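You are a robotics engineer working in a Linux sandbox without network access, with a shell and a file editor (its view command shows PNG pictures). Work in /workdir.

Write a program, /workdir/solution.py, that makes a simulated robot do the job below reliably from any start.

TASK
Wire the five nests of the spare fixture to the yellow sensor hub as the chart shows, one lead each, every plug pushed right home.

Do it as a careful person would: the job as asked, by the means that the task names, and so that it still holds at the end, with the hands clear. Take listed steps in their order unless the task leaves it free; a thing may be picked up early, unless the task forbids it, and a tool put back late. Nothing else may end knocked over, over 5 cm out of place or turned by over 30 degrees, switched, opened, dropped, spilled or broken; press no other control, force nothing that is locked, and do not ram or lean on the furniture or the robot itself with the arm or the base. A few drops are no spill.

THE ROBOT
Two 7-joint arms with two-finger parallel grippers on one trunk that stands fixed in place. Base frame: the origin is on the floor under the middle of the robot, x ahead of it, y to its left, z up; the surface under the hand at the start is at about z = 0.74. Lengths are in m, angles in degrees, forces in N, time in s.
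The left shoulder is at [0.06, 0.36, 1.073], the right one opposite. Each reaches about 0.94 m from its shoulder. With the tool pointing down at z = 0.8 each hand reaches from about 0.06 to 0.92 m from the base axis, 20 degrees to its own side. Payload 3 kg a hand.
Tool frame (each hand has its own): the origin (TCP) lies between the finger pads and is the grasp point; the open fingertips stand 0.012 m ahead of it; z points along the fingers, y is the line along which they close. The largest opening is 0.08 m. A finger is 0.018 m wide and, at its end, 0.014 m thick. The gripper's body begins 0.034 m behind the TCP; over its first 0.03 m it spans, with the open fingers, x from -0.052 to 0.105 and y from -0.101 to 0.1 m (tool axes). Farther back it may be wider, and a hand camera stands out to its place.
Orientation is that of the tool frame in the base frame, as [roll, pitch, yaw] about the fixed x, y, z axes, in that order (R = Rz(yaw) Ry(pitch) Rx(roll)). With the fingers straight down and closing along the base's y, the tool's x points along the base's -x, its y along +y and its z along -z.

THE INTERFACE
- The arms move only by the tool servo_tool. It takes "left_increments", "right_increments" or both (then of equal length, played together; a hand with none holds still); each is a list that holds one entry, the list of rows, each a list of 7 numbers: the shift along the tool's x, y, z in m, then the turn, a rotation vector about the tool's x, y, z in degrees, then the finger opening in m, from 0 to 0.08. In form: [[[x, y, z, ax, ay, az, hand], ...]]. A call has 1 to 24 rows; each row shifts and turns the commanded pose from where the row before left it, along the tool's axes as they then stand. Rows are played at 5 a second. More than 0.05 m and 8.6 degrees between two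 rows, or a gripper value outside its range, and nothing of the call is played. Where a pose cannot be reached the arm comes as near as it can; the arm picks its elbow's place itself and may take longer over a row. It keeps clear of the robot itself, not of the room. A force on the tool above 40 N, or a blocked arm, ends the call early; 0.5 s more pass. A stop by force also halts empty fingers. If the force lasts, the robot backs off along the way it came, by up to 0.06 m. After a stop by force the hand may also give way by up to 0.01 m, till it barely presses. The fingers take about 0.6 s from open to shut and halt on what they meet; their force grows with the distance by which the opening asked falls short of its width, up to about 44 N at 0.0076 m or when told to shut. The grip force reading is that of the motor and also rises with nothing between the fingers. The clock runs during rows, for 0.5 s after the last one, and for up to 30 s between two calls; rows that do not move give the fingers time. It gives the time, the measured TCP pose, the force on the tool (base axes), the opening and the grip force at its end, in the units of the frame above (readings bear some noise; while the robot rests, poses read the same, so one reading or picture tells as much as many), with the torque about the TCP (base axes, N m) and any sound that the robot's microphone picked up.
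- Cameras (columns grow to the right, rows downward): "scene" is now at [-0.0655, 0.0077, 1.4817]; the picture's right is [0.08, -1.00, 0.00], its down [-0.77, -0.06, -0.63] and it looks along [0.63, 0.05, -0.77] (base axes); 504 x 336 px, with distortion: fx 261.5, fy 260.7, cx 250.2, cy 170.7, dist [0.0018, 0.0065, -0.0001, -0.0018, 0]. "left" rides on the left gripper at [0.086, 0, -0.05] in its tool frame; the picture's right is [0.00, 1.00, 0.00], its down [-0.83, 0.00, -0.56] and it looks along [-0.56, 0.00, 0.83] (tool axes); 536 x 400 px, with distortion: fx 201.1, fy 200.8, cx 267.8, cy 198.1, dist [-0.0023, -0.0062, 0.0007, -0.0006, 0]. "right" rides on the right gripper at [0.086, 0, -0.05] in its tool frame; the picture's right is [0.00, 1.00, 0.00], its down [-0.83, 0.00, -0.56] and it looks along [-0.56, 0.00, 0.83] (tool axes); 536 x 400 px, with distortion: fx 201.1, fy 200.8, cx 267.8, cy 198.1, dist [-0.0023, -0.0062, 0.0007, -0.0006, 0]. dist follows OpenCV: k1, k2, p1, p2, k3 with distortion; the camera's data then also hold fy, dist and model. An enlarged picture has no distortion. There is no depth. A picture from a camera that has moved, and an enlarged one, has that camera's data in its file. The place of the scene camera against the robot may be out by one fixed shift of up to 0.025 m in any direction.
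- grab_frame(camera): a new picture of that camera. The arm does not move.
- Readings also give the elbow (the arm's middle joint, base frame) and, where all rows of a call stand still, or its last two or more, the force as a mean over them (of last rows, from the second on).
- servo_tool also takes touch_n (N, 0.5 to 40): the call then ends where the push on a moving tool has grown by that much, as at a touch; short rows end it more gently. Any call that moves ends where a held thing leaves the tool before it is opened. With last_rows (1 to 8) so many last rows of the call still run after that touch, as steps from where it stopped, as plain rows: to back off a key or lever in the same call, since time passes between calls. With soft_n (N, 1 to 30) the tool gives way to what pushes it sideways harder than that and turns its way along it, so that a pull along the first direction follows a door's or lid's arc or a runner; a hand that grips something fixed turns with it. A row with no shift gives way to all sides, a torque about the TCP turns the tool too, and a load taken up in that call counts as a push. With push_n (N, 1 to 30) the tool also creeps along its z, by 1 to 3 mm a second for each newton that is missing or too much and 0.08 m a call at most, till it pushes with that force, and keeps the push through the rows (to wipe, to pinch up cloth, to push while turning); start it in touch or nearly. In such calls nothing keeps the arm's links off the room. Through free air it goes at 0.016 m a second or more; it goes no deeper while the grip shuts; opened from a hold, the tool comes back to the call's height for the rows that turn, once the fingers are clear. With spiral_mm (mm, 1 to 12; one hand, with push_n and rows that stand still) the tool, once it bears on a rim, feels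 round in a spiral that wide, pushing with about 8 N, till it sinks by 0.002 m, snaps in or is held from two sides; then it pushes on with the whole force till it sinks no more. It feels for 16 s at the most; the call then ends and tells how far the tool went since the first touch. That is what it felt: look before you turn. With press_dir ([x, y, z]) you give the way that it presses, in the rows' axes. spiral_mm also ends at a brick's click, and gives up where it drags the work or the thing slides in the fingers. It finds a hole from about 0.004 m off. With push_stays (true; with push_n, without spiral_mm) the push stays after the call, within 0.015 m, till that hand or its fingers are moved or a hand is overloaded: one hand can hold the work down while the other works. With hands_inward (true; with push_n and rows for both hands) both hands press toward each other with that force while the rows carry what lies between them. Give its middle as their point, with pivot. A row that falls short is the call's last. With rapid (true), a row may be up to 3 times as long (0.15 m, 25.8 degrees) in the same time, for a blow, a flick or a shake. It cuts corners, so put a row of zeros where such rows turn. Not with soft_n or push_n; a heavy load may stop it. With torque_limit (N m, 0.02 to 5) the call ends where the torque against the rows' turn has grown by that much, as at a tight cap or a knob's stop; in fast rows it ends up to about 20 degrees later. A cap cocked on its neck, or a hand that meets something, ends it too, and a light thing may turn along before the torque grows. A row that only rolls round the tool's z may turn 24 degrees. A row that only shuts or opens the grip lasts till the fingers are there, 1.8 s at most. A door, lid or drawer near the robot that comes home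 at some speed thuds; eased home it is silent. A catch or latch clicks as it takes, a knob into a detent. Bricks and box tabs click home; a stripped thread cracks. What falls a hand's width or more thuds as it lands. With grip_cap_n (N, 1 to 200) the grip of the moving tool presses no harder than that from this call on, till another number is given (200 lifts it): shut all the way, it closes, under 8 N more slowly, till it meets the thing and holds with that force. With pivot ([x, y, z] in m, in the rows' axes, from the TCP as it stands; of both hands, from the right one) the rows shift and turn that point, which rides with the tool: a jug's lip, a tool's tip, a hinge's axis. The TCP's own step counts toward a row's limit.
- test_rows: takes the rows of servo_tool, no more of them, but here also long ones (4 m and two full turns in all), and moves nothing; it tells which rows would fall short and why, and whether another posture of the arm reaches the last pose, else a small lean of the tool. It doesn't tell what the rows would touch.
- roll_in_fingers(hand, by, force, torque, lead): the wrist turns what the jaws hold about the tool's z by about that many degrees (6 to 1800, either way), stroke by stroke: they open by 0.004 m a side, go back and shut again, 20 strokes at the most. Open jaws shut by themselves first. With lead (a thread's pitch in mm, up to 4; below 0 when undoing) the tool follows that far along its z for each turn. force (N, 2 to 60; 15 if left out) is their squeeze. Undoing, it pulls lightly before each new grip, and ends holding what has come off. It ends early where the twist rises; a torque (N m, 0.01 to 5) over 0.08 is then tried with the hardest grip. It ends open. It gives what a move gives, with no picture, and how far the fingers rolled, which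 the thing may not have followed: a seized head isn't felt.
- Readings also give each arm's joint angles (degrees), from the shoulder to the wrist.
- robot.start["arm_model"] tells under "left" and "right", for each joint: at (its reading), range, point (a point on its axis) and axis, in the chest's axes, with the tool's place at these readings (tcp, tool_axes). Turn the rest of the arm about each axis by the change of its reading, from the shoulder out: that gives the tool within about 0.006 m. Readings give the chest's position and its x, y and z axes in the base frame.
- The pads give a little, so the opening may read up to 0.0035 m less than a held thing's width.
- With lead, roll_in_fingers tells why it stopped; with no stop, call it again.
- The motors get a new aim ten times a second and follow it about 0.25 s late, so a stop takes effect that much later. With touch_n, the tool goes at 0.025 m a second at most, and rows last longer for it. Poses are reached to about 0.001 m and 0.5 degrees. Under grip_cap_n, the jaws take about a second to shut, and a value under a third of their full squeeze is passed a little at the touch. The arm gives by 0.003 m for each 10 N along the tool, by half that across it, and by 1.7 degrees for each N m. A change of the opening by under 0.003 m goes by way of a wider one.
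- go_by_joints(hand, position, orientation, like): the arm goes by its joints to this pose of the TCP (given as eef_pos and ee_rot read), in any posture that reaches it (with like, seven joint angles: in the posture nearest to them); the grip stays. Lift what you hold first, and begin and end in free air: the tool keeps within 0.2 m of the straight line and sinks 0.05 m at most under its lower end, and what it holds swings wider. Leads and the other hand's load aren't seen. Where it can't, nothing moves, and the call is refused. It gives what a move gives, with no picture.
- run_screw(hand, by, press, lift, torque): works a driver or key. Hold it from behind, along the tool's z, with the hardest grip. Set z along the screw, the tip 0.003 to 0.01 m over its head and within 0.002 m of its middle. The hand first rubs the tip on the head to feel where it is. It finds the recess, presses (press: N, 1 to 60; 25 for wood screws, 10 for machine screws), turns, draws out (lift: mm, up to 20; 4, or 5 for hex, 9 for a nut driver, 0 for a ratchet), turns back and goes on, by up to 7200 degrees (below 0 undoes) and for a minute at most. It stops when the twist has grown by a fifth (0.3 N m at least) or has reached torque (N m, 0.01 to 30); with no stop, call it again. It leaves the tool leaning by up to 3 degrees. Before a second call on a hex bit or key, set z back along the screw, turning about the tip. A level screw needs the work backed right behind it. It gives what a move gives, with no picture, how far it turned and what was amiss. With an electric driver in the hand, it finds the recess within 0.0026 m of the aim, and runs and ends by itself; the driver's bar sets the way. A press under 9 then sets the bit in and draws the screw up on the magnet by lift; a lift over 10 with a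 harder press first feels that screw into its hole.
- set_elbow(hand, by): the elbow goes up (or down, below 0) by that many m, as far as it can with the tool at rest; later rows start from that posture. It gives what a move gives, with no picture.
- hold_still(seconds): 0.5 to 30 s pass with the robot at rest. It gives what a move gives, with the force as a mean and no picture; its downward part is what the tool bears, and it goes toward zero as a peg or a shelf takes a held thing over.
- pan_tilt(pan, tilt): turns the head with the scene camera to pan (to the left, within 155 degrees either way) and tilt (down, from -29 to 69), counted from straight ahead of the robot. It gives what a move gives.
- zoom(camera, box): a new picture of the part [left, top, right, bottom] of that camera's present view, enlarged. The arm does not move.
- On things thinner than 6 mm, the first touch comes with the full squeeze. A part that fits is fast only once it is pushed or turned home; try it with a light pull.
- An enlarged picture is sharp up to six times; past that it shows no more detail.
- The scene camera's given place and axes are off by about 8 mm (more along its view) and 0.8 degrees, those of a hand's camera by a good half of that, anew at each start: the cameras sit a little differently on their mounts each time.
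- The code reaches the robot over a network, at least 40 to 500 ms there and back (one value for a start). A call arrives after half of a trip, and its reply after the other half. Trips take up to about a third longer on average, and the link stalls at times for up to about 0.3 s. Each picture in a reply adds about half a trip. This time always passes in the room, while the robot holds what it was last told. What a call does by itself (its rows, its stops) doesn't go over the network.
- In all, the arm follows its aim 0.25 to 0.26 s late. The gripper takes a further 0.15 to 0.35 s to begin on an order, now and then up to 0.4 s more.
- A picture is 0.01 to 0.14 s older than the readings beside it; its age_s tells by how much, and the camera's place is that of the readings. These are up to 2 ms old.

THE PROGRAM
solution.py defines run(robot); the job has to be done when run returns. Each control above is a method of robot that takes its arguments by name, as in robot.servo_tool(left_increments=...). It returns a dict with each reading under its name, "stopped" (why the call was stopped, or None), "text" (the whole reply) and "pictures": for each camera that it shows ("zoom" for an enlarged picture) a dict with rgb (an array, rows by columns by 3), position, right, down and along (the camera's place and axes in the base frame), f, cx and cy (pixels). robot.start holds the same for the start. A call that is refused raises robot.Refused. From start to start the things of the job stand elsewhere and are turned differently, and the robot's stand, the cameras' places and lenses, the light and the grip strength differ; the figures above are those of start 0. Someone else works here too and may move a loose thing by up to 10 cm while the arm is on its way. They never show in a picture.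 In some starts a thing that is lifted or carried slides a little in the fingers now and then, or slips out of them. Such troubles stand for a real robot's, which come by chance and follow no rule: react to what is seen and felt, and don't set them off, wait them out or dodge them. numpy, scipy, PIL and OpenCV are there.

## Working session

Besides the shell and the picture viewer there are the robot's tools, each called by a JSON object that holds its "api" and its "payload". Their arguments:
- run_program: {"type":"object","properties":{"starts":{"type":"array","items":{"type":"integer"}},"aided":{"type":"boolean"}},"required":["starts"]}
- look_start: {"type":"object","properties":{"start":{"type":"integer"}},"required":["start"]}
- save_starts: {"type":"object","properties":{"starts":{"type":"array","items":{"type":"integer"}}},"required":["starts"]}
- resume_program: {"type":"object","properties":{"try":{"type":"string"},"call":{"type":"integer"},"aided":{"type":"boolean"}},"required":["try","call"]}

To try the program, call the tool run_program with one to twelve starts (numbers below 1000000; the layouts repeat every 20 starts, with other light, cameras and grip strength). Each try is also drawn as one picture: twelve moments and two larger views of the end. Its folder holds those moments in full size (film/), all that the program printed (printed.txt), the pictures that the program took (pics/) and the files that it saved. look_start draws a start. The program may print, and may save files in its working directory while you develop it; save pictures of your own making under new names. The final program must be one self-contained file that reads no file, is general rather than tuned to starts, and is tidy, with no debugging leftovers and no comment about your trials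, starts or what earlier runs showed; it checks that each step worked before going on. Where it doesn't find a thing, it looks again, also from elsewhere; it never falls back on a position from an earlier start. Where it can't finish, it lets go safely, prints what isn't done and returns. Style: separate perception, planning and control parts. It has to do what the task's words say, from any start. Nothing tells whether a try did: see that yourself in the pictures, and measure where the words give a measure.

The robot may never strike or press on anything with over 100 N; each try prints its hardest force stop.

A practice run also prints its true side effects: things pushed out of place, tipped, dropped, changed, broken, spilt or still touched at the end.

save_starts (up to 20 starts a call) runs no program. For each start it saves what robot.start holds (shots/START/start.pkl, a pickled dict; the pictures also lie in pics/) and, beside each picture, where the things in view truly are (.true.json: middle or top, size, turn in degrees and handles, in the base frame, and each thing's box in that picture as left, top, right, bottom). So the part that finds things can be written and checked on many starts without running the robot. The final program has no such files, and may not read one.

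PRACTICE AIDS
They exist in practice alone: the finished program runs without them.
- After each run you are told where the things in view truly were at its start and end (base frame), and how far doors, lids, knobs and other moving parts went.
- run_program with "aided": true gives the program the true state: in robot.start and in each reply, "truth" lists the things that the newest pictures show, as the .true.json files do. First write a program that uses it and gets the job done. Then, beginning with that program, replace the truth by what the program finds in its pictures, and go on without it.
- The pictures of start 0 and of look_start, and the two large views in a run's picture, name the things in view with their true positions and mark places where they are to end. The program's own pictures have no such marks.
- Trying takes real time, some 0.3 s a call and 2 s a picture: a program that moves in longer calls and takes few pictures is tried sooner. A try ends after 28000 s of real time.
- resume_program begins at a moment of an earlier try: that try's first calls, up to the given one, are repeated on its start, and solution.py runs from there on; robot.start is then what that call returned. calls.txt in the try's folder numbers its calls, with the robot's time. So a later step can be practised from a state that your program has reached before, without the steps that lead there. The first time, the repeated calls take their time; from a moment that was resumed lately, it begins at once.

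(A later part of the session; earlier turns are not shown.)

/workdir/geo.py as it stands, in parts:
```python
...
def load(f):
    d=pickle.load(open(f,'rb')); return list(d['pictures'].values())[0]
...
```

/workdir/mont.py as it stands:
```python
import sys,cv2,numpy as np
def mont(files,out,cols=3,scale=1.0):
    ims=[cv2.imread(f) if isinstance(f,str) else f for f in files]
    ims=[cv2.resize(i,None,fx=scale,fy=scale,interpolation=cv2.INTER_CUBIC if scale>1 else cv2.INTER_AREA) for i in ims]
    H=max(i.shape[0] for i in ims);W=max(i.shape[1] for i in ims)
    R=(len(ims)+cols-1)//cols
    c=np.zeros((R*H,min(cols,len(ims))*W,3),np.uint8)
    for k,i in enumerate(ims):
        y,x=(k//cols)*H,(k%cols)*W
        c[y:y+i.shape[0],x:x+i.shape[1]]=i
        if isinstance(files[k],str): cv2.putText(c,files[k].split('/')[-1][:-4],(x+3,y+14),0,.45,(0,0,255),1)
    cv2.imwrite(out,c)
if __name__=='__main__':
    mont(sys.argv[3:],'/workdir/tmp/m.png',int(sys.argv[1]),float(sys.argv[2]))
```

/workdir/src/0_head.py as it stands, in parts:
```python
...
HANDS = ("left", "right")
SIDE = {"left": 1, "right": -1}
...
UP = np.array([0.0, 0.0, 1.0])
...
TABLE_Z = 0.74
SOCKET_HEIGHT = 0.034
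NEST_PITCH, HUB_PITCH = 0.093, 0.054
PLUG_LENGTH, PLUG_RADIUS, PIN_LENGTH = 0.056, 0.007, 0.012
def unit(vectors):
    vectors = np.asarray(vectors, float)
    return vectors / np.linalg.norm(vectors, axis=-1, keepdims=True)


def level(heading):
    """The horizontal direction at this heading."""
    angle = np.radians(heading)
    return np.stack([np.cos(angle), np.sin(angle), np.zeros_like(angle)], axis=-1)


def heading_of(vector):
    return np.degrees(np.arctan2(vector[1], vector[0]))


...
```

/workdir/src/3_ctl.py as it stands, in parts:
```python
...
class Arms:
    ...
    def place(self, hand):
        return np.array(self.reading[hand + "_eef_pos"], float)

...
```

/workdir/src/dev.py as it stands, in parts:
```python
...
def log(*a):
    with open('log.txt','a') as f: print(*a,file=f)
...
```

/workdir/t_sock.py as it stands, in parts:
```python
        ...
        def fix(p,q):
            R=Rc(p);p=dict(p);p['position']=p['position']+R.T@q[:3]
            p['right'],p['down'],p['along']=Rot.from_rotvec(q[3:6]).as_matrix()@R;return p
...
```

View /workdir/tmp/m.png

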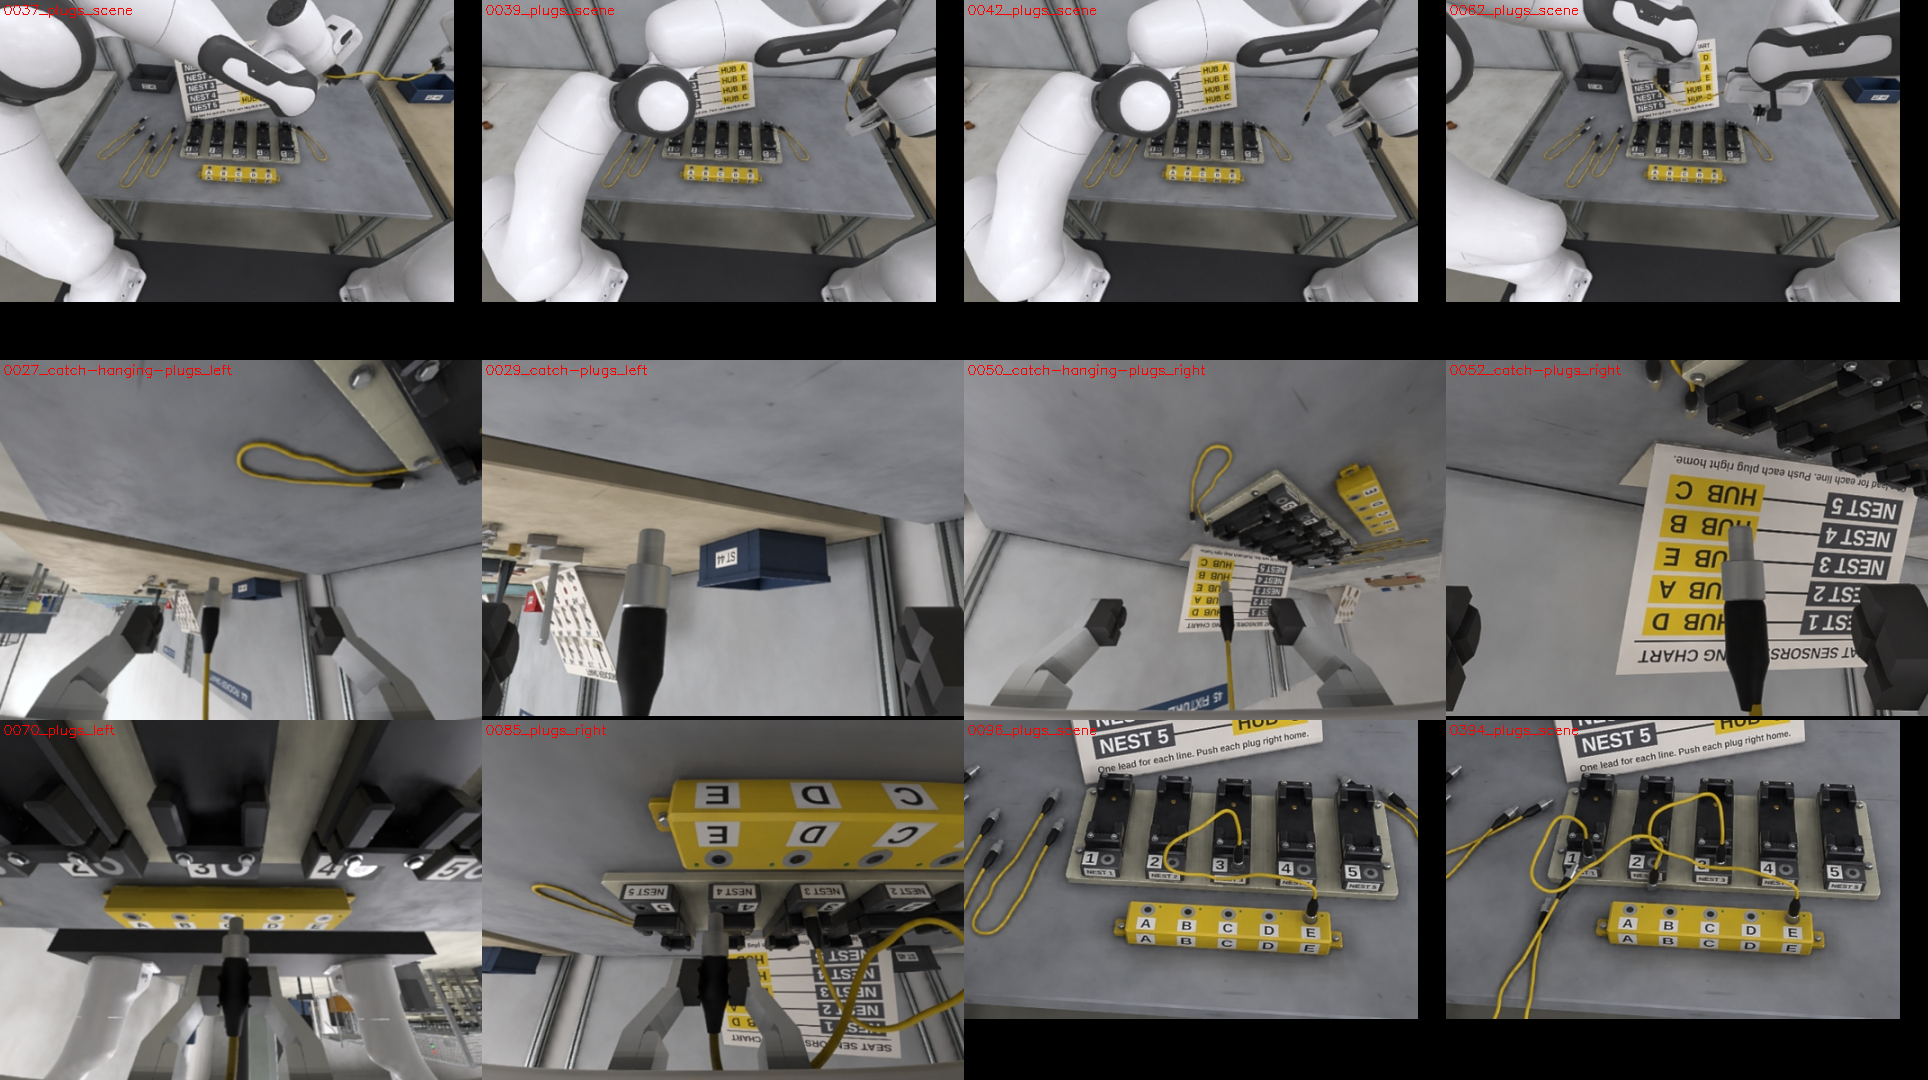

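```bash
cd /workdir; cat > src/1_perc.py <<'E'


# -------------------------------------------------------------------------------- perception

class View:
    """A picture with its camera. `error` shifts and turns the camera along its own axes."""

    def __init__(self, picture, error=np.zeros(6)):
        self.picture = picture
        self.rgb = picture["rgb"]
        given = np.array([picture["right"], picture["down"], picture["along"]], float)
        self.eye = np.array(picture["position"], float) + error[:3] @ given
        self.axes = Rotation.from_rotvec(error[3:]).as_matrix() @ given

    def project(self, points):
        seen = (np.asarray(points, float) - self.eye) @ self.axes.T
        depth = np.maximum(seen[..., 2], 1e-3)
        x, y = np.clip(seen[..., 0] / depth, -2, 2), np.clip(seen[..., 1] / depth, -2, 2)
        k1, k2, p1, p2, k3 = self.picture.get("dist", np.zeros(5))
        r2 = x * x + y * y
        bend = 1 + r2 * (k1 + r2 * (k2 + r2 * k3))
        u = x * bend + 2 * p1 * x * y + p2 * (r2 + 2 * x * x)
        v = y * bend + 2 * p2 * x * y + p1 * (r2 + 2 * y * y)
        f = self.picture["f"]
        return np.stack([u * f + self.picture["cx"], v * self.picture.get("fy", f) + self.picture["cy"]], -1)

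    def shows(self, points):
        pixels = self.project(points)
        return np.all((pixels >= 0) & (pixels <= np.array(self.rgb.shape[1::-1]) - 1), axis=-1)

    def colours(self, points):
        """The colours that the picture shows at these points of the room."""
        pixels = self.project(points).astype(np.float32)
        flat = np.pad(pixels.reshape(-1, 2), ((0, -pixels[..., 0].size % 1000), (0, 0)))
        found = cv2.remap(self.rgb.astype(np.float32), flat.reshape(-1, 1000, 2), None,
                          cv2.INTER_LINEAR, borderMode=cv2.BORDER_REPLICATE)
        return found.reshape(-1, 3)[:pixels[..., 0].size].reshape(*pixels.shape[:-1], 3)

    def box_around(self, points, margin=1.15):
        """The zoom box that holds these points."""
        return zoom_box(self.project(points), self.rgb.shape, margin)


def zoom_box(pixels, shape, margin):
    size = np.array(shape[1::-1], float)
    low, high = pixels.min(0), pixels.max(0)
    half = size / 2 * np.clip(((high - low) / size).max() * margin, 1 / 6, 1)
    middle = np.clip((low + high) / 2, half, size - half)
    return [int(round(edge)) for edge in (*(middle - half), *(middle + half))]


def plane_grid(middle, reach, step):
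    """Points of a level plane around `middle`, as an array of x by y by 3."""
    xs, ys = (np.arange(-r, r, step) for r in reach)
    return middle + np.stack(np.meshgrid(xs, ys, [0.0], indexing="ij"), -1)[:, :, 0]


def yellowness(rgb):
    rgb = np.asarray(rgb, np.float32)
    return (np.minimum(rgb[..., 0], rgb[..., 1]) - rgb[..., 2]) / (rgb.sum(-1) + 30)


def brightness(rgb):
    return np.log(rgb.mean(-1) + 10)


def outlines(mask):
    return cv2.findContours(mask.astype(np.uint8), cv2.RETR_EXTERNAL, cv2.CHAIN_APPROX_NONE)[0]


def find_hub(view):
    """The rough middle of the hub, a yellow bar on the table, or None."""
    step = 0.002
    grid = plane_grid(np.array([0.6, 0, TABLE_Z + 0.025]), (0.35, 0.6), step)
    mask = ((yellowness(view.colours(grid)) > 0.17) & view.shows(grid)).astype(np.uint8)
    mask = cv2.morphologyEx(mask, cv2.MORPH_OPEN, np.ones((5, 5)))
    mask = cv2.morphologyEx(mask, cv2.MORPH_CLOSE, np.ones((19, 19)))
    bars = []
    for outline in outlines(mask):
        (column, row), sides, _ = cv2.minAreaRect(outline)
        misfit = abs(max(sides) * step - 5.4 * HUB_PITCH) + abs(min(sides) * step - 0.075)
        bars.append((misfit, int(row), int(column)))
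    return grid[min(bars)[1:]] if bars and min(bars)[0] < 0.1 else None


def find_chart_labels(rgb):
    """The corners of the chart's five yellow labels, from the top down, or None."""
    labels = []
    for outline in outlines(yellowness(rgb) > 0.17):
        points = cv2.convexHull(outline)[:, 0].astype(np.float32)
        sides = cv2.minAreaRect(points)[1]
        if min(sides) >= 4 and 1.5 < max(sides) / min(sides) < 6 \
                and cv2.contourArea(outline) > 0.45 * sides[0] * sides[1]:
            spread = (points - points.mean(0)) / np.ptp(points, axis=0)
            corners = [points[np.argmax(spread @ way)] for way in ((-1, -1), (1, -1), (1, 1), (-1, 1))]
            labels.append((np.array(corners), max(sides)))
    for top, width in sorted(labels, key=lambda label: label[0][:, 1].mean()):
        stack = [top]
        for corners, size in sorted(labels, key=lambda label: label[0][:, 1].mean()):
            across, down = (corners - stack[-1]).mean(0) / width
            if abs(across) < 0.25 and 0.15 < down < 0.75 and 0.7 < size / width < 1.3:
                stack.append(corners)
        if len(stack) == 5:
            return np.array(stack)
    return None


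def glyph_shape(mask):
    """The last character in a mask of writing, at a standard size and with unit norm."""
    boxes = [cv2.boundingRect(outline) for outline in outlines(mask)]
    boxes = [box for box in boxes if 0.35 < box[3] / mask.shape[0] < 0.95]
    if not boxes:
        return np.zeros(20 * 28)
    x, y, width, height = max(boxes)
    glyph = mask[y:y + height, x:x + width].astype(np.float32)
    glyph = cv2.GaussianBlur(cv2.resize(glyph, (20, 28), interpolation=cv2.INTER_AREA), (0, 0), 1.2)
    return unit(glyph.ravel() - glyph.mean() + 1e-9)


def read_characters(masks, alphabet):
    """For each mask the index of its last character in the alphabet (each once), or None."""
    models = [glyph_shape(cv2.putText(np.zeros((100, 100), np.uint8), character, (15, 80),
                                      cv2.FONT_HERSHEY_SIMPLEX, 2.6, 1, 11)) for character in alphabet]
    likeness = np.array([glyph_shape(mask) for mask in masks]) @ np.array(models).T
    rows, found = linear_sum_assignment(likeness, maximize=True)
    return found if np.sort(likeness[rows, found])[1] > 0.45 else None


def read_chart(rgb):
    """The chart's lines as pairs of (nest, hub socket), both counted from 0, or None."""
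    labels = find_chart_labels(rgb)
    if labels is None:
        return None
    width, height, pitch, lead_in = 150, 54, 70, 420
    flat = np.array([[(lead_in + x, 20 + pitch * row + y) for x, y in
                      ((0, 0), (width, 0), (width, height), (0, height))] for row in range(5)], np.float32)
    homography = cv2.findHomography(labels.reshape(-1, 2), flat.reshape(-1, 2))[0]
    grey = cv2.warpPerspective(rgb, homography, (lead_in + width, 40 + 5 * pitch))[..., 0]
    paper = np.median(grey[:, lead_in - 40:lead_in - 10])
    letters, digits = [], []
    for row in range(5):
        line = grey[20 + pitch * row:20 + pitch * row + height]
        label = line[2:-2, lead_in + 4:-4]
        letters.append(label < 0.62 * np.percentile(label, 75))
        plates = [cv2.boundingRect(outline) for outline in outlines(cv2.morphologyEx(
            (line[:, :lead_in - 10] < 0.62 * paper).astype(np.uint8), cv2.MORPH_OPEN, np.ones((7, 7))))]
        plates = [plate for plate in plates if plate[3] > 0.6 * height]
        if not plates:
            return None
        x, y, across, tall = max(plates)
        label = line[y + 2:y + tall - 2, max(x + across - width, 0):x + across - 4]
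        digits.append(label > 0.62 * paper)
    nests, sockets = read_characters(digits, "12345"), read_characters(letters, "ABCDE")
    return None if nests is None or sockets is None else sorted(zip(nests.tolist(), sockets.tolist()))


def centre_ring(view, middle):
    """Fit a socket's two circles. Gives their middle, or None where they are not clean."""
    ways, radii = level(np.arange(0, 360, 7.5)), np.arange(0.002, 0.0135, 0.00025)
    design = np.block([[ways[:, :2], np.ones((48, 1)), np.zeros((48, 1))],
                       [ways[:, :2], np.zeros((48, 1)), np.ones((48, 1))]])
    for _ in range(3):
        blue = view.colours(middle + ways[:, None] * radii[:, None])[..., 2]
        slope = np.gradient(cv2.GaussianBlur(blue, (9, 1), 1.5), axis=1)
        weights = [np.maximum(sign * slope, 0) ** 2 * np.exp(-((radii - radius) / 0.002) ** 2) + 1e-9
                   for radius, sign in ((0.005, 1), (0.01, -1))]
        edges = 1000 * np.concatenate([weight @ radii / weight.sum(1) for weight in weights])
        fit = least_squares(lambda q: design @ q - edges, [0, 0, 5, 10], loss="soft_l1", f_scale=0.15)
        middle = middle + np.append(fit.x[:2], 0) / 1000
    return middle if np.median(abs(fit.fun)) < 0.22 else None


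def find_rings(view, around):
    """Middles of the sockets (bright rings round dark holes) that the view shows near a place."""
    grid = plane_grid(np.append(around[:2], TABLE_Z + SOCKET_HEIGHT), (0.15, 0.3), 0.001)
    blue = cv2.GaussianBlur(np.log(view.colours(grid)[..., 2] + 12), (0, 0), 0.8)

    def moved(by):
        return cv2.warpAffine(blue, np.float32([[1, 0, by[0]], [0, 1, by[1]]]), blue.shape[::-1],
                              borderMode=cv2.BORDER_REPLICATE)

    contrasts = [np.minimum(moved(7.5 * way) - moved(2.5 * way), 2 * (moved(7.5 * way) - moved(12 * way)))
                 for way in level(np.arange(0, 360, 22.5))]
    score = np.sort(contrasts, axis=0)[4:9].mean(0)
    peaks = grid[(score == maximum_filter(score, 9)) & (score > 0.18) & view.shows(grid)]
    rings = [centre_ring(view, peak) for peak in peaks]
    return [ring for ring in rings if ring is not None]


def find_row(rings, pitch, middle):
    """The five evenly spaced places, from the left, that most of the rings lie at, or None."""
    rings, best, row = np.array(rings), 0, None
    for a in rings:
        for b in rings:
            steps = np.linalg.norm(b - a) / pitch
            if round(steps) not in (2, 3, 4) or abs(steps - round(steps)) > 0.1 or b[1] > a[1]:
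                continue
            for first in range(round(steps) - 4, 1):
                places = a + np.arange(first, first + 5)[:, None] * unit(b - a) * pitch
                near = np.linalg.norm(rings - places[:, None], axis=2) < 0.012
                seen = near.sum(1)
                merit = np.minimum(seen, 2).sum() + 0.01 * seen.sum() - np.linalg.norm(places[2] - middle) / pitch
                if np.count_nonzero(seen) >= 3 and merit > best:
                    best, row = merit, places
    return row


def locate_sockets(sightings, hub):
    """Fit both rows of sockets, and the errors of the hand cameras, to what these have seen.

    `sightings` lists (hand, view, rings). Gives (nests, hub sockets, errors by hand), or None.
    """
    rings = [ring for _, _, found in sightings for ring in found]
    hub_row = find_row(rings, HUB_PITCH, hub) if rings else None
    if hub_row is None:
        return None
    others = [ring for ring in rings if np.linalg.norm(hub_row - ring, axis=1).min() > 0.03]
    nest_row = find_row(others, NEST_PITCH, hub_row[2])
    if nest_row is None:
        return None
    guess = np.vstack([nest_row, hub_row])
    matches = []
    for hand, view, found in sightings:
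        found = [ring for ring in found if np.linalg.norm(guess - ring, axis=1).min() < 0.018]
        if len(found) >= 3:
            matches.append((HANDS.index(hand), view.picture, view.project(found),
                            [np.linalg.norm(guess - ring, axis=1).argmin() for ring in found]))
    if any(sum(match[0] == index for match in matches) < 3 for index in (0, 1)):
        return None

    def sockets(q):
        rows = q[12:].reshape(2, 2, 3)
        return guess + np.vstack([shift + np.arange(-2, 3)[:, None] * step for shift, step in rows])

    def misfit(q):
        pixels = [View(picture, q[6 * index:6 * index + 6]).project(sockets(q)[which]) - seen
                  for index, picture, seen, which in matches]
        return np.concatenate([np.vstack(pixels).ravel(), q[:12] * np.tile([20] * 3 + [10] * 3, 2)])

    fit = least_squares(misfit, np.zeros(24), loss="soft_l1", f_scale=0.2, x_scale=0.001)
    if np.median(abs(fit.fun)) > 0.3:
        return None
    return sockets(fit.x)[:5], sockets(fit.x)[5:], dict(zip(HANDS, fit.x[:12].reshape(2, 6)))


@dataclass
class Plug:
    """A plug's middle, and the unit vector from there to its tip."""
    middle: np.ndarray
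    axis: np.ndarray

    def at(self, behind_tip):
        return self.middle + np.multiply.outer(PLUG_LENGTH / 2 - np.asarray(behind_tip), self.axis)


def plug_likeness(view, middles, axes):
    """How well each guess shows a bright collar, a black body and a yellow cable (good from 1)."""
    across = unit(np.cross(axes, middles - view.eye))

    def colours(places):
        behind, aside = np.array(places).T / 1000
        return view.colours(middles[:, None] + (PLUG_LENGTH / 2 - behind)[:, None] * axes[:, None]
                            + aside[:, None] * across[:, None])

    body = brightness(colours([(27, -3), (27, 3), (34, 0), (41, -3), (41, 3), (47, 0), (53, 0)]))
    body = (body.mean(1) + np.sort(body)[:, -2]) / 2
    collar = np.sort(brightness(colours([(15, 0), (18, -3), (18, 3), (21, -3), (21, 3)])))[:, 1] - body
    flanks = brightness(colours([(behind, sign * aside) for sign in (-1, 1) for behind, aside in
                                 ((29, 10), (39, 10), (49, 8.5), (54, 7))])) - body[:, None]
    cable = yellowness(colours([(59.5, 0), (63, 0)])).mean(1) - np.maximum(
        yellowness(colours([(52, 0), (18, 0)])).max(1), 0)
    signs = np.stack([collar / 0.5, np.sort(flanks)[:, 3:6].mean(1) / 0.4, cable / 0.08])
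    seen = view.shows(middles + 0.02 * axes) & view.shows(middles - 0.035 * axes)
    return np.where(seen, np.minimum(signs.min(0), 1.5) + 0.05 * (signs.sum(0) + flanks.mean(1)), 0)


PLUG_SIDES = np.array([(3, 4.4), (6, 4.4), (9, 4.4), (14.5, 7.5), (17, 7.5), (19.5, 7.5), (22, 7.5), (28, 7),
                       (33, 7), (38, 7), (46, 5.6), (48.5, 4.9), (51, 4.2), (53.5, 3.6)]) / 1000


def plug_outline(plug, eye):
    """Points of a plug's outline as seen from `eye`, the ways across it, and which way it darkens."""
    across = unit(np.cross(plug.axis, plug.middle - eye))
    near = np.cross(plug.axis, across)
    near *= np.sign(near @ (eye - plug.middle))
    behind, radius = PLUG_SIDES.T
    lean = radius[:, None] / ((eye - plug.middle) @ near)
    points = [plug.at(behind) + radius[:, None] * (sign * across * np.sqrt(1 - lean ** 2) + lean * near)
              for sign in (-1, 1)]
    ways = [np.tile(sign * across, (len(behind), 1)) for sign in (-1, 1)]
    black = [behind > 0.024] * 2
    for behind, radius, outward, silhouette in ((0, 0.0036, 1, True), (0.024, 0.0069, 1, False),
                                                (PLUG_LENGTH, 0.00325, -1, False)):
        facing = np.sign(outward * plug.axis @ (eye - plug.at(behind))) if silhouette else -1
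        turn = np.radians([-35, -12, 12, 35])[:, None]
        points.append(plug.at(behind) + radius * (np.sin(turn) * across - facing * np.cos(turn) * near))
        ways.append(np.tile(outward * plug.axis, (4, 1)))
        black.append([not silhouette] * 4)
    return np.vstack(points), np.vstack(ways), np.concatenate(black)


def find_edges(view, plug, reach):
    """The edges that the view shows within `reach` of a plug's outline, with a weight for each."""
    points, ways, black = plug_outline(plug, view.eye)
    along = unit(np.cross(ways, points - view.eye))
    offsets = np.linspace(-1.5, 1.5, 41) * reach
    strips = view.colours(points[:, None, None] + offsets[:, None, None] * ways[:, None, None]
                          + np.linspace(-0.0006, 0.0006, 3)[:, None] * along[:, None, None]).mean(2)
    slope = np.gradient(cv2.GaussianBlur(np.sqrt(strips + 5), (7, 1), 1.2), axis=1)
    strength = np.where(black[:, None], np.maximum(slope.mean(2), 0), np.sqrt((slope ** 2).mean(2)))
    peak = np.argmax(strength * np.exp(-(offsets / reach) ** 2), axis=1)
    window = strength ** 2 * (abs(np.arange(41) - peak[:, None]) <= 4) + 1e-12
    found = points + (window @ offsets / window.sum(1))[:, None] * ways
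    normals = unit(np.cross(along, found - view.eye))
    return found, normals, np.minimum(np.sqrt(window.sum(1)) / 0.4, 1) * view.shows(found)


def fit_plug(views, guess, shift_slack, turn_slack):
    """Fit the plug's shape to its edges. The slacks tell how far the guess may be off, by axis.

    Gives the plug and the share of its outline that has an edge close by.
    """
    slack = np.concatenate([shift_slack, np.radians(turn_slack)])

    def posed(q):
        return Plug(guess.middle + q[:3] * slack[:3], Rotation.from_rotvec(q[3:] * slack[3:]).apply(guess.axis))

    def misses(q):
        return np.concatenate([((plug_outline(posed(q), view.eye)[0] - found) * normals).sum(1)
                               for view, (found, normals, _) in zip(views, edges)])

    q = np.zeros(6)
    for reach in (0.003, 0.002, 0.0015, 0.001, 0.001):
        edges = [find_edges(view, posed(q), reach) for view in views]
        weights = np.concatenate([weight for _, _, weight in edges])
        for _ in range(3):
            miss = misses(q)
            trust = weights / (reach / 5) / np.sqrt(1 + (miss / (reach / 5)) ** 2)
            slopes = np.stack([(misses(q + step) - miss) / 1e-3 for step in np.eye(6) * 1e-3], 1)
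            q = q - np.linalg.lstsq(np.vstack([slopes * trust[:, None], np.eye(6)]),
                                    np.concatenate([miss * trust, q]), rcond=None)[0]
    return posed(q), np.mean((abs(misses(q)) < 0.0005) * (weights > 0.3))


def best_guesses(view, middles, axes, apart):
    """The likeliest plugs among all pairs of middles and axes, no two of them close together."""
    if not len(middles):
        return []
    likeness = np.array([plug_likeness(view, middles, np.tile(axis, (len(middles), 1))) for axis in axes])
    merit, plugs = likeness.max(0), []
    while merit.max() > 1:
        best = merit.argmax()
        plugs.append(Plug(middles[best], axes[likeness[:, best].argmax()]))
        merit[np.linalg.norm(middles - middles[best], axis=1) < apart] = 0
    return plugs


def find_lying_plugs(view, around, reach):
    """The plugs that lie on the table near a place."""
    grid = plane_grid(np.append(around[:2], TABLE_Z + PLUG_RADIUS), reach, 0.002)
    colours = view.colours(grid)
    light = brightness(colours)
    likely = (maximum_filter(yellowness(colours), 41) > 0.1) & (maximum_filter(light, 15) - light > 0.4)
    guesses = best_guesses(view, grid[likely & view.shows(grid)], level(np.arange(0, 360, 7.5)), 0.012)
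    fits = [fit_plug([view], guess, (0.004, 0.004, 0.0005), (2, 2, 8)) for guess in guesses]
    return [plug for plug, share in fits if share > 0.45]


def find_hanging_plug(view, around, reach):
    """The plug that hangs, tip down, near a place, or None."""
    distance = np.linalg.norm(around - view.eye)
    ahead = unit(around - view.eye)
    across = unit(np.cross(ahead, UP))
    spread = np.arange(-reach, reach, 0.002)
    rays = unit(ahead * distance + spread[:, None, None] * across + spread[:, None] * np.cross(across, ahead))
    rays = rays.reshape(-1, 3)
    shown = view.colours(view.eye + rays)
    rays = rays[brightness(shown) < np.log(70)]
    depths = np.geomspace(max(distance - reach, 0.06), distance + reach, 9)
    middles = view.eye + (depths[:, None, None] * rays).reshape(-1, 3)
    axes = unit([tilt * across - UP for tilt in (-0.24, -0.12, 0, 0.12, 0.24)])
    for guess in best_guesses(view, middles, axes, 0.03)[:4]:
        plug, share = fit_plug([view], guess, (0.02, 0.02, 0.02), (4, 4, 4))
        if share > 0.5:
            return plug
    return None


def find_held_plug(views, slants):
    """The plug between the fingers, from views in the tool's frame, or None."""
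    middles = np.stack(np.meshgrid(np.arange(-0.02, 0.021, 0.002), np.arange(-0.002, 0.0021, 0.001),
                                   np.arange(-0.01, 0.031, 0.0015)), -1).reshape(-1, 3)
    axes = np.array([[np.sin(slant), 0, np.cos(slant)] for slant in np.radians(slants)])
    guesses = [guess for view in views for guess in best_guesses(view, middles, axes, 1)]
    fits = [fit_plug(views, guess, (0.01, 0.002, 0.01), (3, 12, 3)) for guess in guesses]
    plug, share = max(fits, key=lambda fit: fit[1], default=(None, 0))
    return plug if share > 0.45 else None
E
cat > lib.py <<'E'
import pickle,glob,time,sys
exec(''.join(open(f'/workdir/src/{n}.py').read() for n in('0_head','1_perc','2_plan')))
def old(f):
    d=pickle.load(open(f,'rb')); return list(d['pictures'].values())[0],d
def new(f):
    f=f[:-4]; d=pickle.load(open(f+'.pkl','rb')); p=dict(d['cam'],rgb=cv2.imread(f+'.png')[:,:,::-1].copy()); return p,d
def mm(x): return np.round(np.array(x,float)*1000,1).tolist()
np.set_printoptions(suppress=True,linewidth=170,precision=4)
E
cat > t1.py <<'E'
from lib import *
for s in range(20):
    d=pickle.load(open(f'shots/{s}/start.pkl','rb')); v=View(d['pictures']['scene']); h=find_hub(v); L=find_chart_labels(v.rgb)
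    print(s,None if h is None else mm(h)[:2],L is not None,end=' | ')
print()
for st in(0,4,8):
    for k in('s0','s1'):
        p,_=old(f'runs/007_start{st}/{k}.pkl'); print(st,k,p['f'],find_hub(View(p)),read_chart(p['rgb']))
    hub=find_hub(View(old(f'runs/007_start{st}/s0.pkl')[0])); t=time.time()
    S=[]
    for h in HANDS:
        for k in range(4):
            v=View(old(f'runs/007_start{st}/{h}{k}.pkl')[0]); S.append((h,v,find_rings(v,hub+[.06,0,0])))
    print([len(s[2]) for s in S])
    N,H,E=locate_sockets(S,hub); print(mm(N[[0,4]]),mm(H[[0,4]]),{h:(mm(e[:3]),np.degrees(e[3:]).round(2).tolist()) for h,e in E.items()},round(time.time()-t,1))
    pickle.dump((N,H,E),open(f'tmp/cal{st}.pkl','wb'))
E
python t1.py
```

```text
0 [426.0, -2.0] True | 1 [476.0, -20.0] True | 2 [510.0, 40.0] False | 3 [516.0, -32.0] False | 4 [446.0, -68.0] False | 5 [534.0, -144.0] False | 6 [430.0, 38.0] False | 7 [548.0, -6.0] False | 8 [476.0, 40.0] True | 9 [468.0, -160.0] True | 10 [410.0, -46.0] False | 11 [520.0, -142.0] False | 12 [546.0, -10.0] False | 13 [512.0, -90.0] False | 14 [478.0, -100.0] False | 15 [436.0, -154.0] True | 16 [442.0, -132.0] True | 17 [580.0, -60.0] False | 18 [470.0, -14.0] False | 19 [520.0, 44.0] False | 
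0 s0 261.5 [ 0.426 -0.002  0.765] None
0 s1 480.2 [ 0.426 -0.006  0.765] [(0, 3), (1, 0), (2, 4), (3, 1), (4, 2)]
[10, 10, 10, 10, 10, 9, 10, 10]
[[518.4, 196.4, 774.2], [519.1, -176.2, 774.0]] [[433.5, 128.1, 774.2], [434.0, -88.2, 774.0]] {'left': ([2.5, -3.6, 1.5], [0.02, -0.28, 0.67]), 'right': ([4.2, -0.5, 0.1], [0.06, -0.3, -0.03])} 1.8
4 s0 224.0 [ 0.446 -0.068  0.765] None
4 s1 412.1 [ 0.446 -0.068  0.765] [(0, 3), (1, 0), (2, 4), (3, 1), (4, 2)]
[10, 10, 10, 10, 9, 10, 9, 10]
[[567.9, 95.9, 773.6], [567.7, -277.2, 774.2]] [[482.7, 27.7, 773.6], [482.6, -188.9, 774.2]] {'left': ([5.6, -2.8, 2.8], [-0.03, -0.17, 0.13]), 'right': ([-1.2, 5.3, -2.8], [-0.11, -0.48, -0.03])} 1.6
8 s0 203.1 [0.476 0.04  0.765] None
8 s1 373.6 [0.474 0.038 0.765] None
[10, 9, 10, 10, 10, 9, 10, 10]
[[567.4, 196.8, 774.5], [567.4, -175.3, 774.3]] [[482.4, 128.8, 774.6], [482.5, -87.2, 774.6]] {'left': ([-3.3, -6.2, -0.7], [0.17, -0.43, -0.34]), 'right': ([3.7, 0.2, 1.5], [0.51, 0.28, -0.5])} 1.6
```

```bash
cd /workdir; cat > t2.py <<'E'
from lib import *
def T(d): return [t for t in d['truth'] if t['name']=='sensor plug']
for st in(0,4,8):
    N,H,E=pickle.load(open(f'tmp/cal{st}.pkl','rb'))
    for h in HANDS:
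        for k in('L0','L1'):
            p,d=old(f'runs/007_start{st}/{h}{k}.pkl'); v=View(p,E[h]); t0=time.time()
            P=find_lying_plugs(v,np.array([.65,SIDE[h]*.35]),(.3,.3)); out=[]
            tr=[t for t in T(d) if t['centre'][1]*SIDE[h]>0.05]
            for q in P:
                t=min(T(d),key=lambda t:np.linalg.norm(t['centre']-q.middle))
                out.append(f"{np.linalg.norm(t['centre']-q.middle)*1000:.1f}/{(heading_of(q.axis)-t['yaw']-90+180)%360-180:.0f}")
            print(st,h,k,mm(v.eye),len(tr),len(P),out,round(time.time()-t0,1))
N,H,E=pickle.load(open('tmp/cal0.pkl','rb'))
for f in sorted(glob.glob('runs/014_start0/p/00*catch*.png')):
    p,d=new(f); h='left' if 'left' in f else 'right'; v=View(p,E[h]); t=min(T(d),key=lambda t:np.linalg.norm(t['centre']-v.eye)); t0=time.time()
    q=find_hanging_plug(v,t['centre']+np.array([.02,-.02,.02]),.06)
    print(f[18:24],round(p['f']),'d',round(np.linalg.norm(t['centre']-v.eye),3),None if q is None else (mm(q.middle-t['centre']),round(np.degrees(np.arccos(-q.axis[2])),1),t['tilt']),round(time.time()-t0,1))
def in_tool(p,st,h):
    R=Rotation.from_euler('xyz',st[h+'_ee_rot'],degrees=True).as_matrix(); o=np.array(st[h+'_eef_pos'])
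    return dict(p,position=(p['position']-o)@R,**{k:p[k]@R for k in('right','down','along')}),R,o
for f in ['runs/013_start0/'+n+'.pkl' for n in 'z0 y0 y1 y2 y3 y4 x0 x1 x2 x3'.split()]+sorted(glob.glob('runs/014_start0/p/00*inhand*.png')):
    p,d=old(f) if 'pkl' in f else new(f); h='right' if 'right' in f else 'left'
    p,R,o=in_tool(p,d['state'],h); v=View(p,E[h]); t=min(T(d),key=lambda t:np.linalg.norm(t['centre']-o)); t0=time.time()
    q=find_held_plug([v],np.arange(10,50,6))
    print(f[-22:],None if q is None else (mm(q.middle),mm((t['centre']-o)@R),np.degrees([np.arctan2(q.axis[0],q.axis[2]),q.axis[1],np.arccos(-(R@q.axis)[2])]).round(1),t['tilt']),round(time.time()-t0,1))
E
python t2.py
```

```text
0 left L0 [552.7, 337.1, 1076.8] 6 6 ['1.1/0', '0.6/1', '1.2/2', '0.7/0', '1.0/1', '1.3/2'] 1.3
0 left L1 [656.4, 360.8, 1003.5] 6 5 ['1.3/1', '0.9/1', '1.6/1', '1.9/5', '1.5/2'] 1.0
0 right L0 [552.9, -323.3, 1072.6] 4 4 ['1.3/-1', '0.5/-1', '2.1/5', '0.8/1'] 0.9
0 right L1 [657.0, -355.6, 1010.5] 4 4 ['1.2/-1', '1.1/0', '2.7/8', '1.6/4'] 0.7
4 left L0 [559.1, 338.2, 1071.9] 6 2 ['2.1/-0', '1.9/-0'] 0.7
4 left L1 [653.2, 363.5, 1003.2] 6 6 ['2.2/0', '1.2/0', '1.3/-0', '2.3/0', '2.2/0', '1.7/1'] 0.8
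4 right L0 [560.4, -328.3, 1074.7] 4 4 ['2.5/1', '2.5/0', '2.6/1', '154.3/38'] 1.9
4 right L1 [661.1, -363.4, 1016.3] 4 8 ['2.5/-0', '2.4/1', '2.6/0', '1.8/-1', '155.6/-73', '42.2/-110', '174.1/72', '175.5/-161'] 2.0
8 left L0 [550.7, 328.2, 1073.9] 6 6 ['1.8/1', '2.1/1', '2.6/1', '2.8/1', '1.7/2', '1.6/1'] 1.2
8 left L1 [650.1, 359.4, 1006.4] 6 5 ['2.6/1', '3.0/4', '2.7/0', '1.6/0', '2.1/2'] 1.0
8 right L0 [555.1, -328.4, 1076.5] 4 5 ['2.8/1', '3.0/1', '2.8/1', '2.2/2', '151.4/-135'] 1.6
8 right L1 [658.4, -358.6, 1004.9] 4 4 ['2.7/2', '2.5/1', '2.9/2', '195.1/22'] 1.5
0023_c 201 d 0.212 ([-1.3, 3.2, 1.7], np.float64(5.2), 2) 0.1
0024_c 201 d 0.212 ([-1.3, 3.3, 1.7], np.float64(5.1), 2) 0.1
0027_c 201 d 0.165 ([-1.5, 3.4, 1.5], np.float64(4.3), 2) 0.1
0028_c 201 d 0.165 ([-1.4, 3.1, 1.5], np.float64(4.0), 2) 0.1
0029_c 528 d 0.165 None 0.1
0032_c 201 d 0.101 ([-0.1, -0.7, 1.4], np.float64(14.2), 14) 0.1
0034_c 586 d 0.102 None 0.1
0046_c 201 d 0.217 ([13.2, 10.2, 4.0], np.float64(4.0), 5) 0.0
0047_c 201 d 0.215 ([-0.2, -1.2, 1.7], np.float64(2.7), 5) 0.0
0050_c 201 d 0.198 ([-2.2, -2.5, -0.5], np.float64(7.2), 1) 0.0
0051_c 201 d 0.183 ([5.5, 4.3, -0.0], np.float64(7.5), 2) 0.0
0052_c 528 d 0.174 ([1.5, -1.4, 0.4], np.float64(9.8), 3) 0.0
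0055_c 201 d 0.101 ([-4.1, -4.1, 0.8], np.float64(13.5), 11) 0.1
0057_c 586 d 0.102 None 0.0
runs/013_start0/z0.pkl ([17.8, 1.5, 1.5], [2.5, 0.4, 12.0], array([48.6,  2.5, 16.8]), 5) 0.1
runs/013_start0/y0.pkl ([3.5, 0.2, 8.7], [2.3, -0.1, 12.2], array([28.3,  0.7, 18.4]), 17) 0.1
runs/013_start0/y1.pkl ([4.0, 0.2, 8.9], [2.2, 0.1, 11.6], array([28.3,  0.3, 18.2]), 17) 0.1
runs/013_start0/y2.pkl ([3.9, 0.3, 8.6], [2.4, 0.4, 12.0], array([28.7,  0.2, 18.4]), 17) 0.1
runs/013_start0/y3.pkl ([3.7, 0.4, 8.3], [2.1, -0.1, 11.9], array([28.5,  0.2, 18.3]), 17) 0.1
runs/013_start0/y4.pkl ([12.0, 0.9, 4.6], [1.5, 0.3, 12.2], array([41.9,  1.2, 31.9]), 17) 0.1
runs/013_start0/x0.pkl ([17.4, -0.3, 1.6], [2.3, -0.0, 11.5], array([49. , -0.5, 23.1]), 5) 0.1
runs/013_start0/x1.pkl ([9.5, 0.7, 5.7], [2.2, 0.1, 11.9], array([38.9,  1.4, 13.4]), 4) 0.1
runs/013_start0/x2.pkl ([18.3, 1.4, 1.1], [2.1, 0.2, 11.4], array([50.4,  2.1, 24.4]), 4) 0.1
runs/013_start0/x3.pkl ([17.7, 0.2, 1.3], [1.6, -0.3, 11.5], array([49.7, -0.1, 23.3]), 4) 0.1
_inhand-plugs_left.png ([5.3, 0.7, 10.5], [2.9, -0.1, 13.5], array([25.9,  0.1, 25.7]), 24) 0.1
inhand-plugs_right.png ([5.3, -0.1, 7.4], [3.0, -0.3, 10.1], array([29.3, -0.1, 29.1]), 30) 0.1
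```

```bash
cd /workdir; cat >> lib.py <<'E'
def T(d): return [t for t in d['truth'] if t['name']=='sensor plug']
def in_tool(p,st,h):
    R=Rotation.from_euler('xyz',st[h+'_ee_rot'],degrees=True).as_matrix(); o=np.array(st[h+'_eef_pos'])
    return dict(p,position=(p['position']-o)@R,**{k:p[k]@R for k in('right','down','along')}),R,o
def draw(v,plugs,cols=((0,0,255),(0,255,0),(255,0,0)),im=None):
    im=v.rgb[:,:,::-1].copy() if im is None else im
    for q,c in zip(plugs,cols):
        for u in v.project(plug_outline(q,v.eye)[0]): cv2.circle(im,tuple(np.round(u*16).astype(int).tolist()),20,c,-1,cv2.LINE_AA,4)
    return im
from mont import mont
E
cat > t3.py <<'E'
from lib import *
N,H,E=pickle.load(open('tmp/cal0.pkl','rb'))
th=np.radians(26.8); q=Plug(np.array([.0022,0,.0118]),np.array([np.sin(th),0,np.cos(th)]))
ims=[]
for n in 'z0 z1 z2 z3'.split():
    p,d=old(f'runs/013_start0/{n}.pkl'); p,R,o=in_tool(p,d['state'],'left'); v=View(p,E['left'])
    # unroll: rows = distance behind tip, cols = lateral, in the plane through the axis facing the camera
    s=np.arange(-8,66,.1)/1000; a=np.arange(-12,12,.1)/1000
    P=q.at(s)[:,None]+a[:,None]*[0,1,0]
    im=(np.clip(v.colours(P)/255,0,1)**.7*255)[:,:,::-1].astype(np.uint8).copy(); im[~v.shows(P)]=0
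    for k in range(-5,66,5): cv2.line(im,(0,(k+8)*10),(12,(k+8)*10),(0,0,255)); cv2.putText(im,str(k),(13,(k+8)*10+4),0,.35,(0,0,255))
    for u in plug_outline(q,v.eye)[0]:
        r=u-v.eye; n_=np.cross(q.axis,[0,1,0]); w=v.eye+r*((q.middle-v.eye)@n_)/(r@n_)
        cv2.circle(im,(int(round(w[1]*1e4+120)),int(round((.028-(w-q.middle)@q.axis)*1e4+80))),2,(0,255,0),-1)
    ims.append(im)
print(mm(v.eye),(.028-(v.eye-q.middle)@q.axis))
mont(ims,'tmp/m.png',4,1.3)
E
python t3.py
```

```text
[88.2, 2.3, -47.1] 0.041803212169441745
```

View /workdir/tmp/m.png

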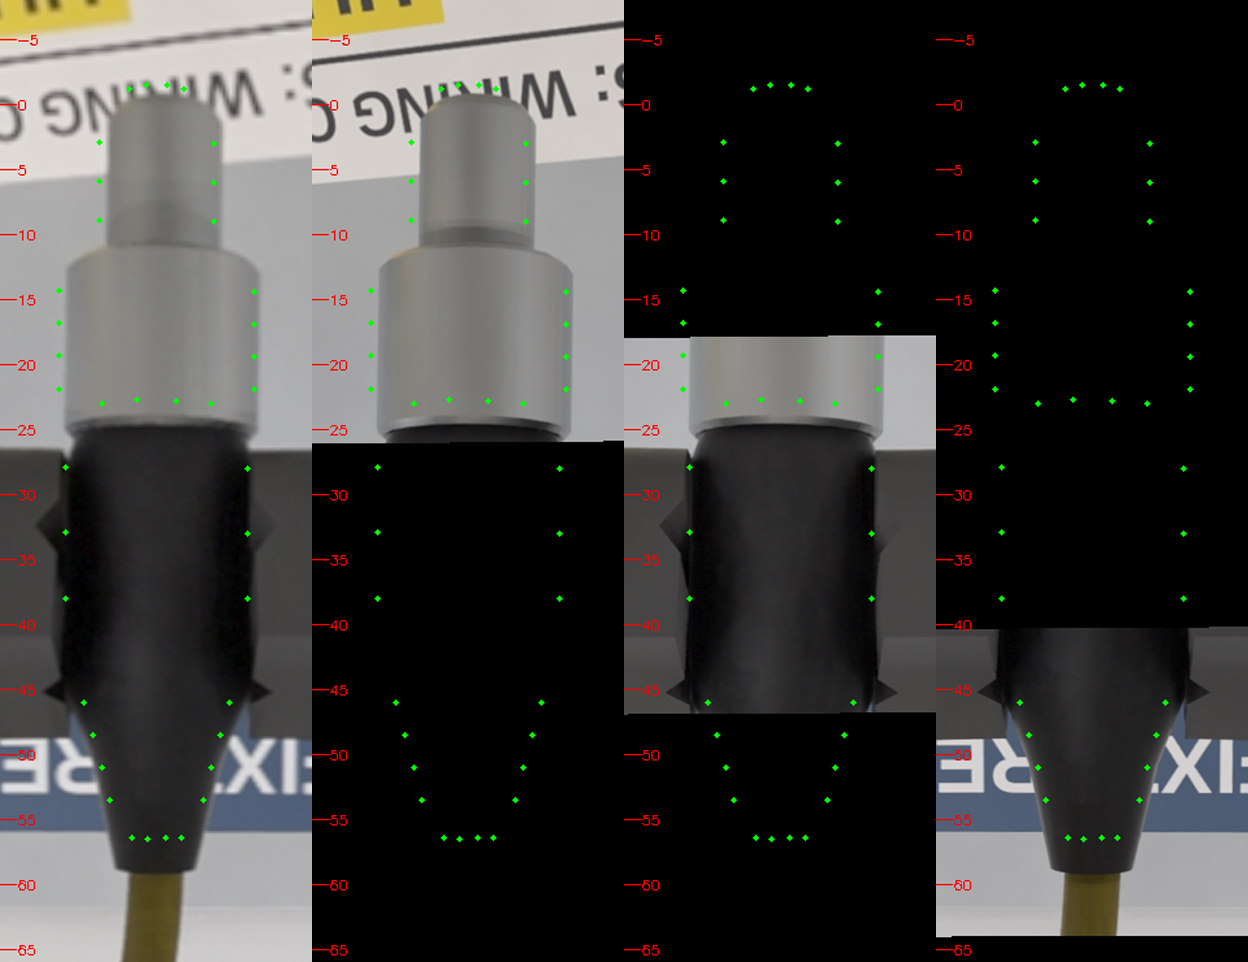

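```bash
cd /workdir; cat > t4.py <<'E'
from lib import *
N,H,E=pickle.load(open('tmp/cal0.pkl','rb'))
def prof(v,q):
    a=np.arange(-10,10,.05)/1000; out={}
    for s in (3,6,9,14.5,18,22,28,33,38,44,46,48,50,52,54,56,57):
        P=q.at(s/1000)+a[:,None]*[0,1,0]
        if not v.shows(P).all(): continue
        c=np.sqrt(np.mean([v.colours(P+q.axis*k*1e-4) for k in range(-3,4)],0)+5); g=np.sqrt((np.gradient(cv2.GaussianBlur(c,(1,7),1.5),axis=0)**2).mean(1))
        r0=np.interp(s,[0,11,12,25,26,44,58],[4.4,4.4,7.5,7.5,7,7,3.1])/1000; e=[]
        for sg in(-1,1):
            k=np.argmax(g*(abs(a-sg*r0-.0004)<.0012)); w=g**2*(abs(np.arange(len(a))-k)<6); e.append(w@a/w.sum())
        out[s]=round((e[1]-e[0])*500,2)
    near=np.cross(q.axis,[0,1,0]); near*=np.sign(near@(v.eye-q.middle))
    for name,s0,r in(('tip',0,.0036),('col',25.5,.0069),('end',58,.0031)):
        s=s0/1000+np.arange(-2.5,2.5,.05)/1000; P=q.at(s)+near*r
        if not v.shows(P).all(): continue
        c=np.sqrt(np.mean([v.colours(P+[0,k*1e-4+.0004,0]) for k in range(-5,6)],0)+5); g=np.sqrt((np.gradient(cv2.GaussianBlur(c,(1,7),1.5),axis=0)**2).mean(1))
        k=np.argmax(g); w=g**2*(abs(np.arange(len(s))-k)<6); out[name]=round(w@s/w.sum()*1000,2)
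    return {k:float(x) for k,x in out.items()}
th=np.radians(26.8); q=Plug(np.array([.0022,0,.0118]),np.array([np.sin(th),0,np.cos(th)]))
for n in 'z1 z2 z3 y0 y1 y2'.split():
    p,d=old(f'runs/013_start0/{n}.pkl'); p,R,o=in_tool(p,d['state'],'left'); print(n,prof(View(p,E['left']),q))
for f in sorted(glob.glob('runs/014_start0/p/00*inhand*.png')):
    p,d=new(f); h='right' if 'right' in f else 'left'; p,R,o=in_tool(p,d['state'],h); t=min(T(d),key=lambda t:np.linalg.norm(t['centre']-o)); th=np.radians(t['tilt'])
    print(h,prof(View(p,E[h]),Plug((t['centre']-o)@R,np.array([np.sin(th),0,np.cos(th)]))))
E
python t4.py
```

```text
z1 {3: 4.44, 6: 4.44, 9: 4.44, 14.5: 7.46, 18: 7.46, 22: 7.46, 'tip': 0.6}
z2 {18: 7.46, 22: 7.47, 28: 7.3, 33: 7.0, 38: 7.18, 44: 7.45, 46: 6.95, 'col': 25.7}
z3 {44: 7.47, 46: 6.95, 48: 6.85, 50: 5.99, 52: 5.2, 54: 3.99, 56: 3.66, 57: 3.48, 'end': 58.71}
y0 {3: 4.49, 6: 4.62, 9: 4.51, 14.5: 7.52, 18: 7.46, 22: 7.45, 28: 7.25, 33: 6.86, 38: 7.11, 44: 7.36, 46: 6.46, 48: 5.87, 50: 5.1, 52: 4.51, 54: 4.07, 56: 3.64, 57: 3.42, 'tip': 0.88, 'col': 25.97, 'end': 58.66}
y1 {3: 4.52, 6: 4.52, 9: 4.87, 14.5: 7.77, 18: 7.72, 22: 7.53, 28: 7.25, 33: 6.85, 38: 7.1, 44: 7.44, 46: 6.36, 48: 6.35, 50: 4.98, 52: 4.41, 54: 4.01, 56: 3.58, 57: 3.36, 'tip': 0.37, 'col': 25.57, 'end': 58.37}
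y2 {3: 4.51, 6: 4.54, 9: 4.8, 14.5: 7.83, 18: 7.67, 22: 7.48, 28: 7.23, 33: 6.88, 38: 7.14, 44: 7.4, 46: 6.41, 48: 6.4, 50: 5.09, 52: 4.47, 54: 4.08, 56: 3.63, 57: 3.41, 'tip': 0.58, 'col': 25.9, 'end': 58.64}
left {3: 4.54, 6: 4.52, 9: 4.52, 14.5: 7.64, 18: 7.6, 22: 7.53, 28: 7.04, 33: 6.96, 38: 7.55, 44: 7.49, 46: 7.02, 48: 5.7, 50: 4.95, 52: 4.46, 54: 4.02, 56: 3.57, 57: 3.34, 'tip': -0.2, 'col': 25.2, 'end': 58.23}
right {3: 4.51, 6: 4.77, 9: 4.83, 14.5: 6.98, 18: 7.41, 22: 7.37, 28: 7.27, 33: 7.53, 38: 7.17, 44: 7.08, 46: 6.49, 48: 5.64, 50: 4.87, 52: 4.41, 54: 3.96, 56: 3.51, 57: 3.29, 'col': 24.57, 'end': 57.96}
```

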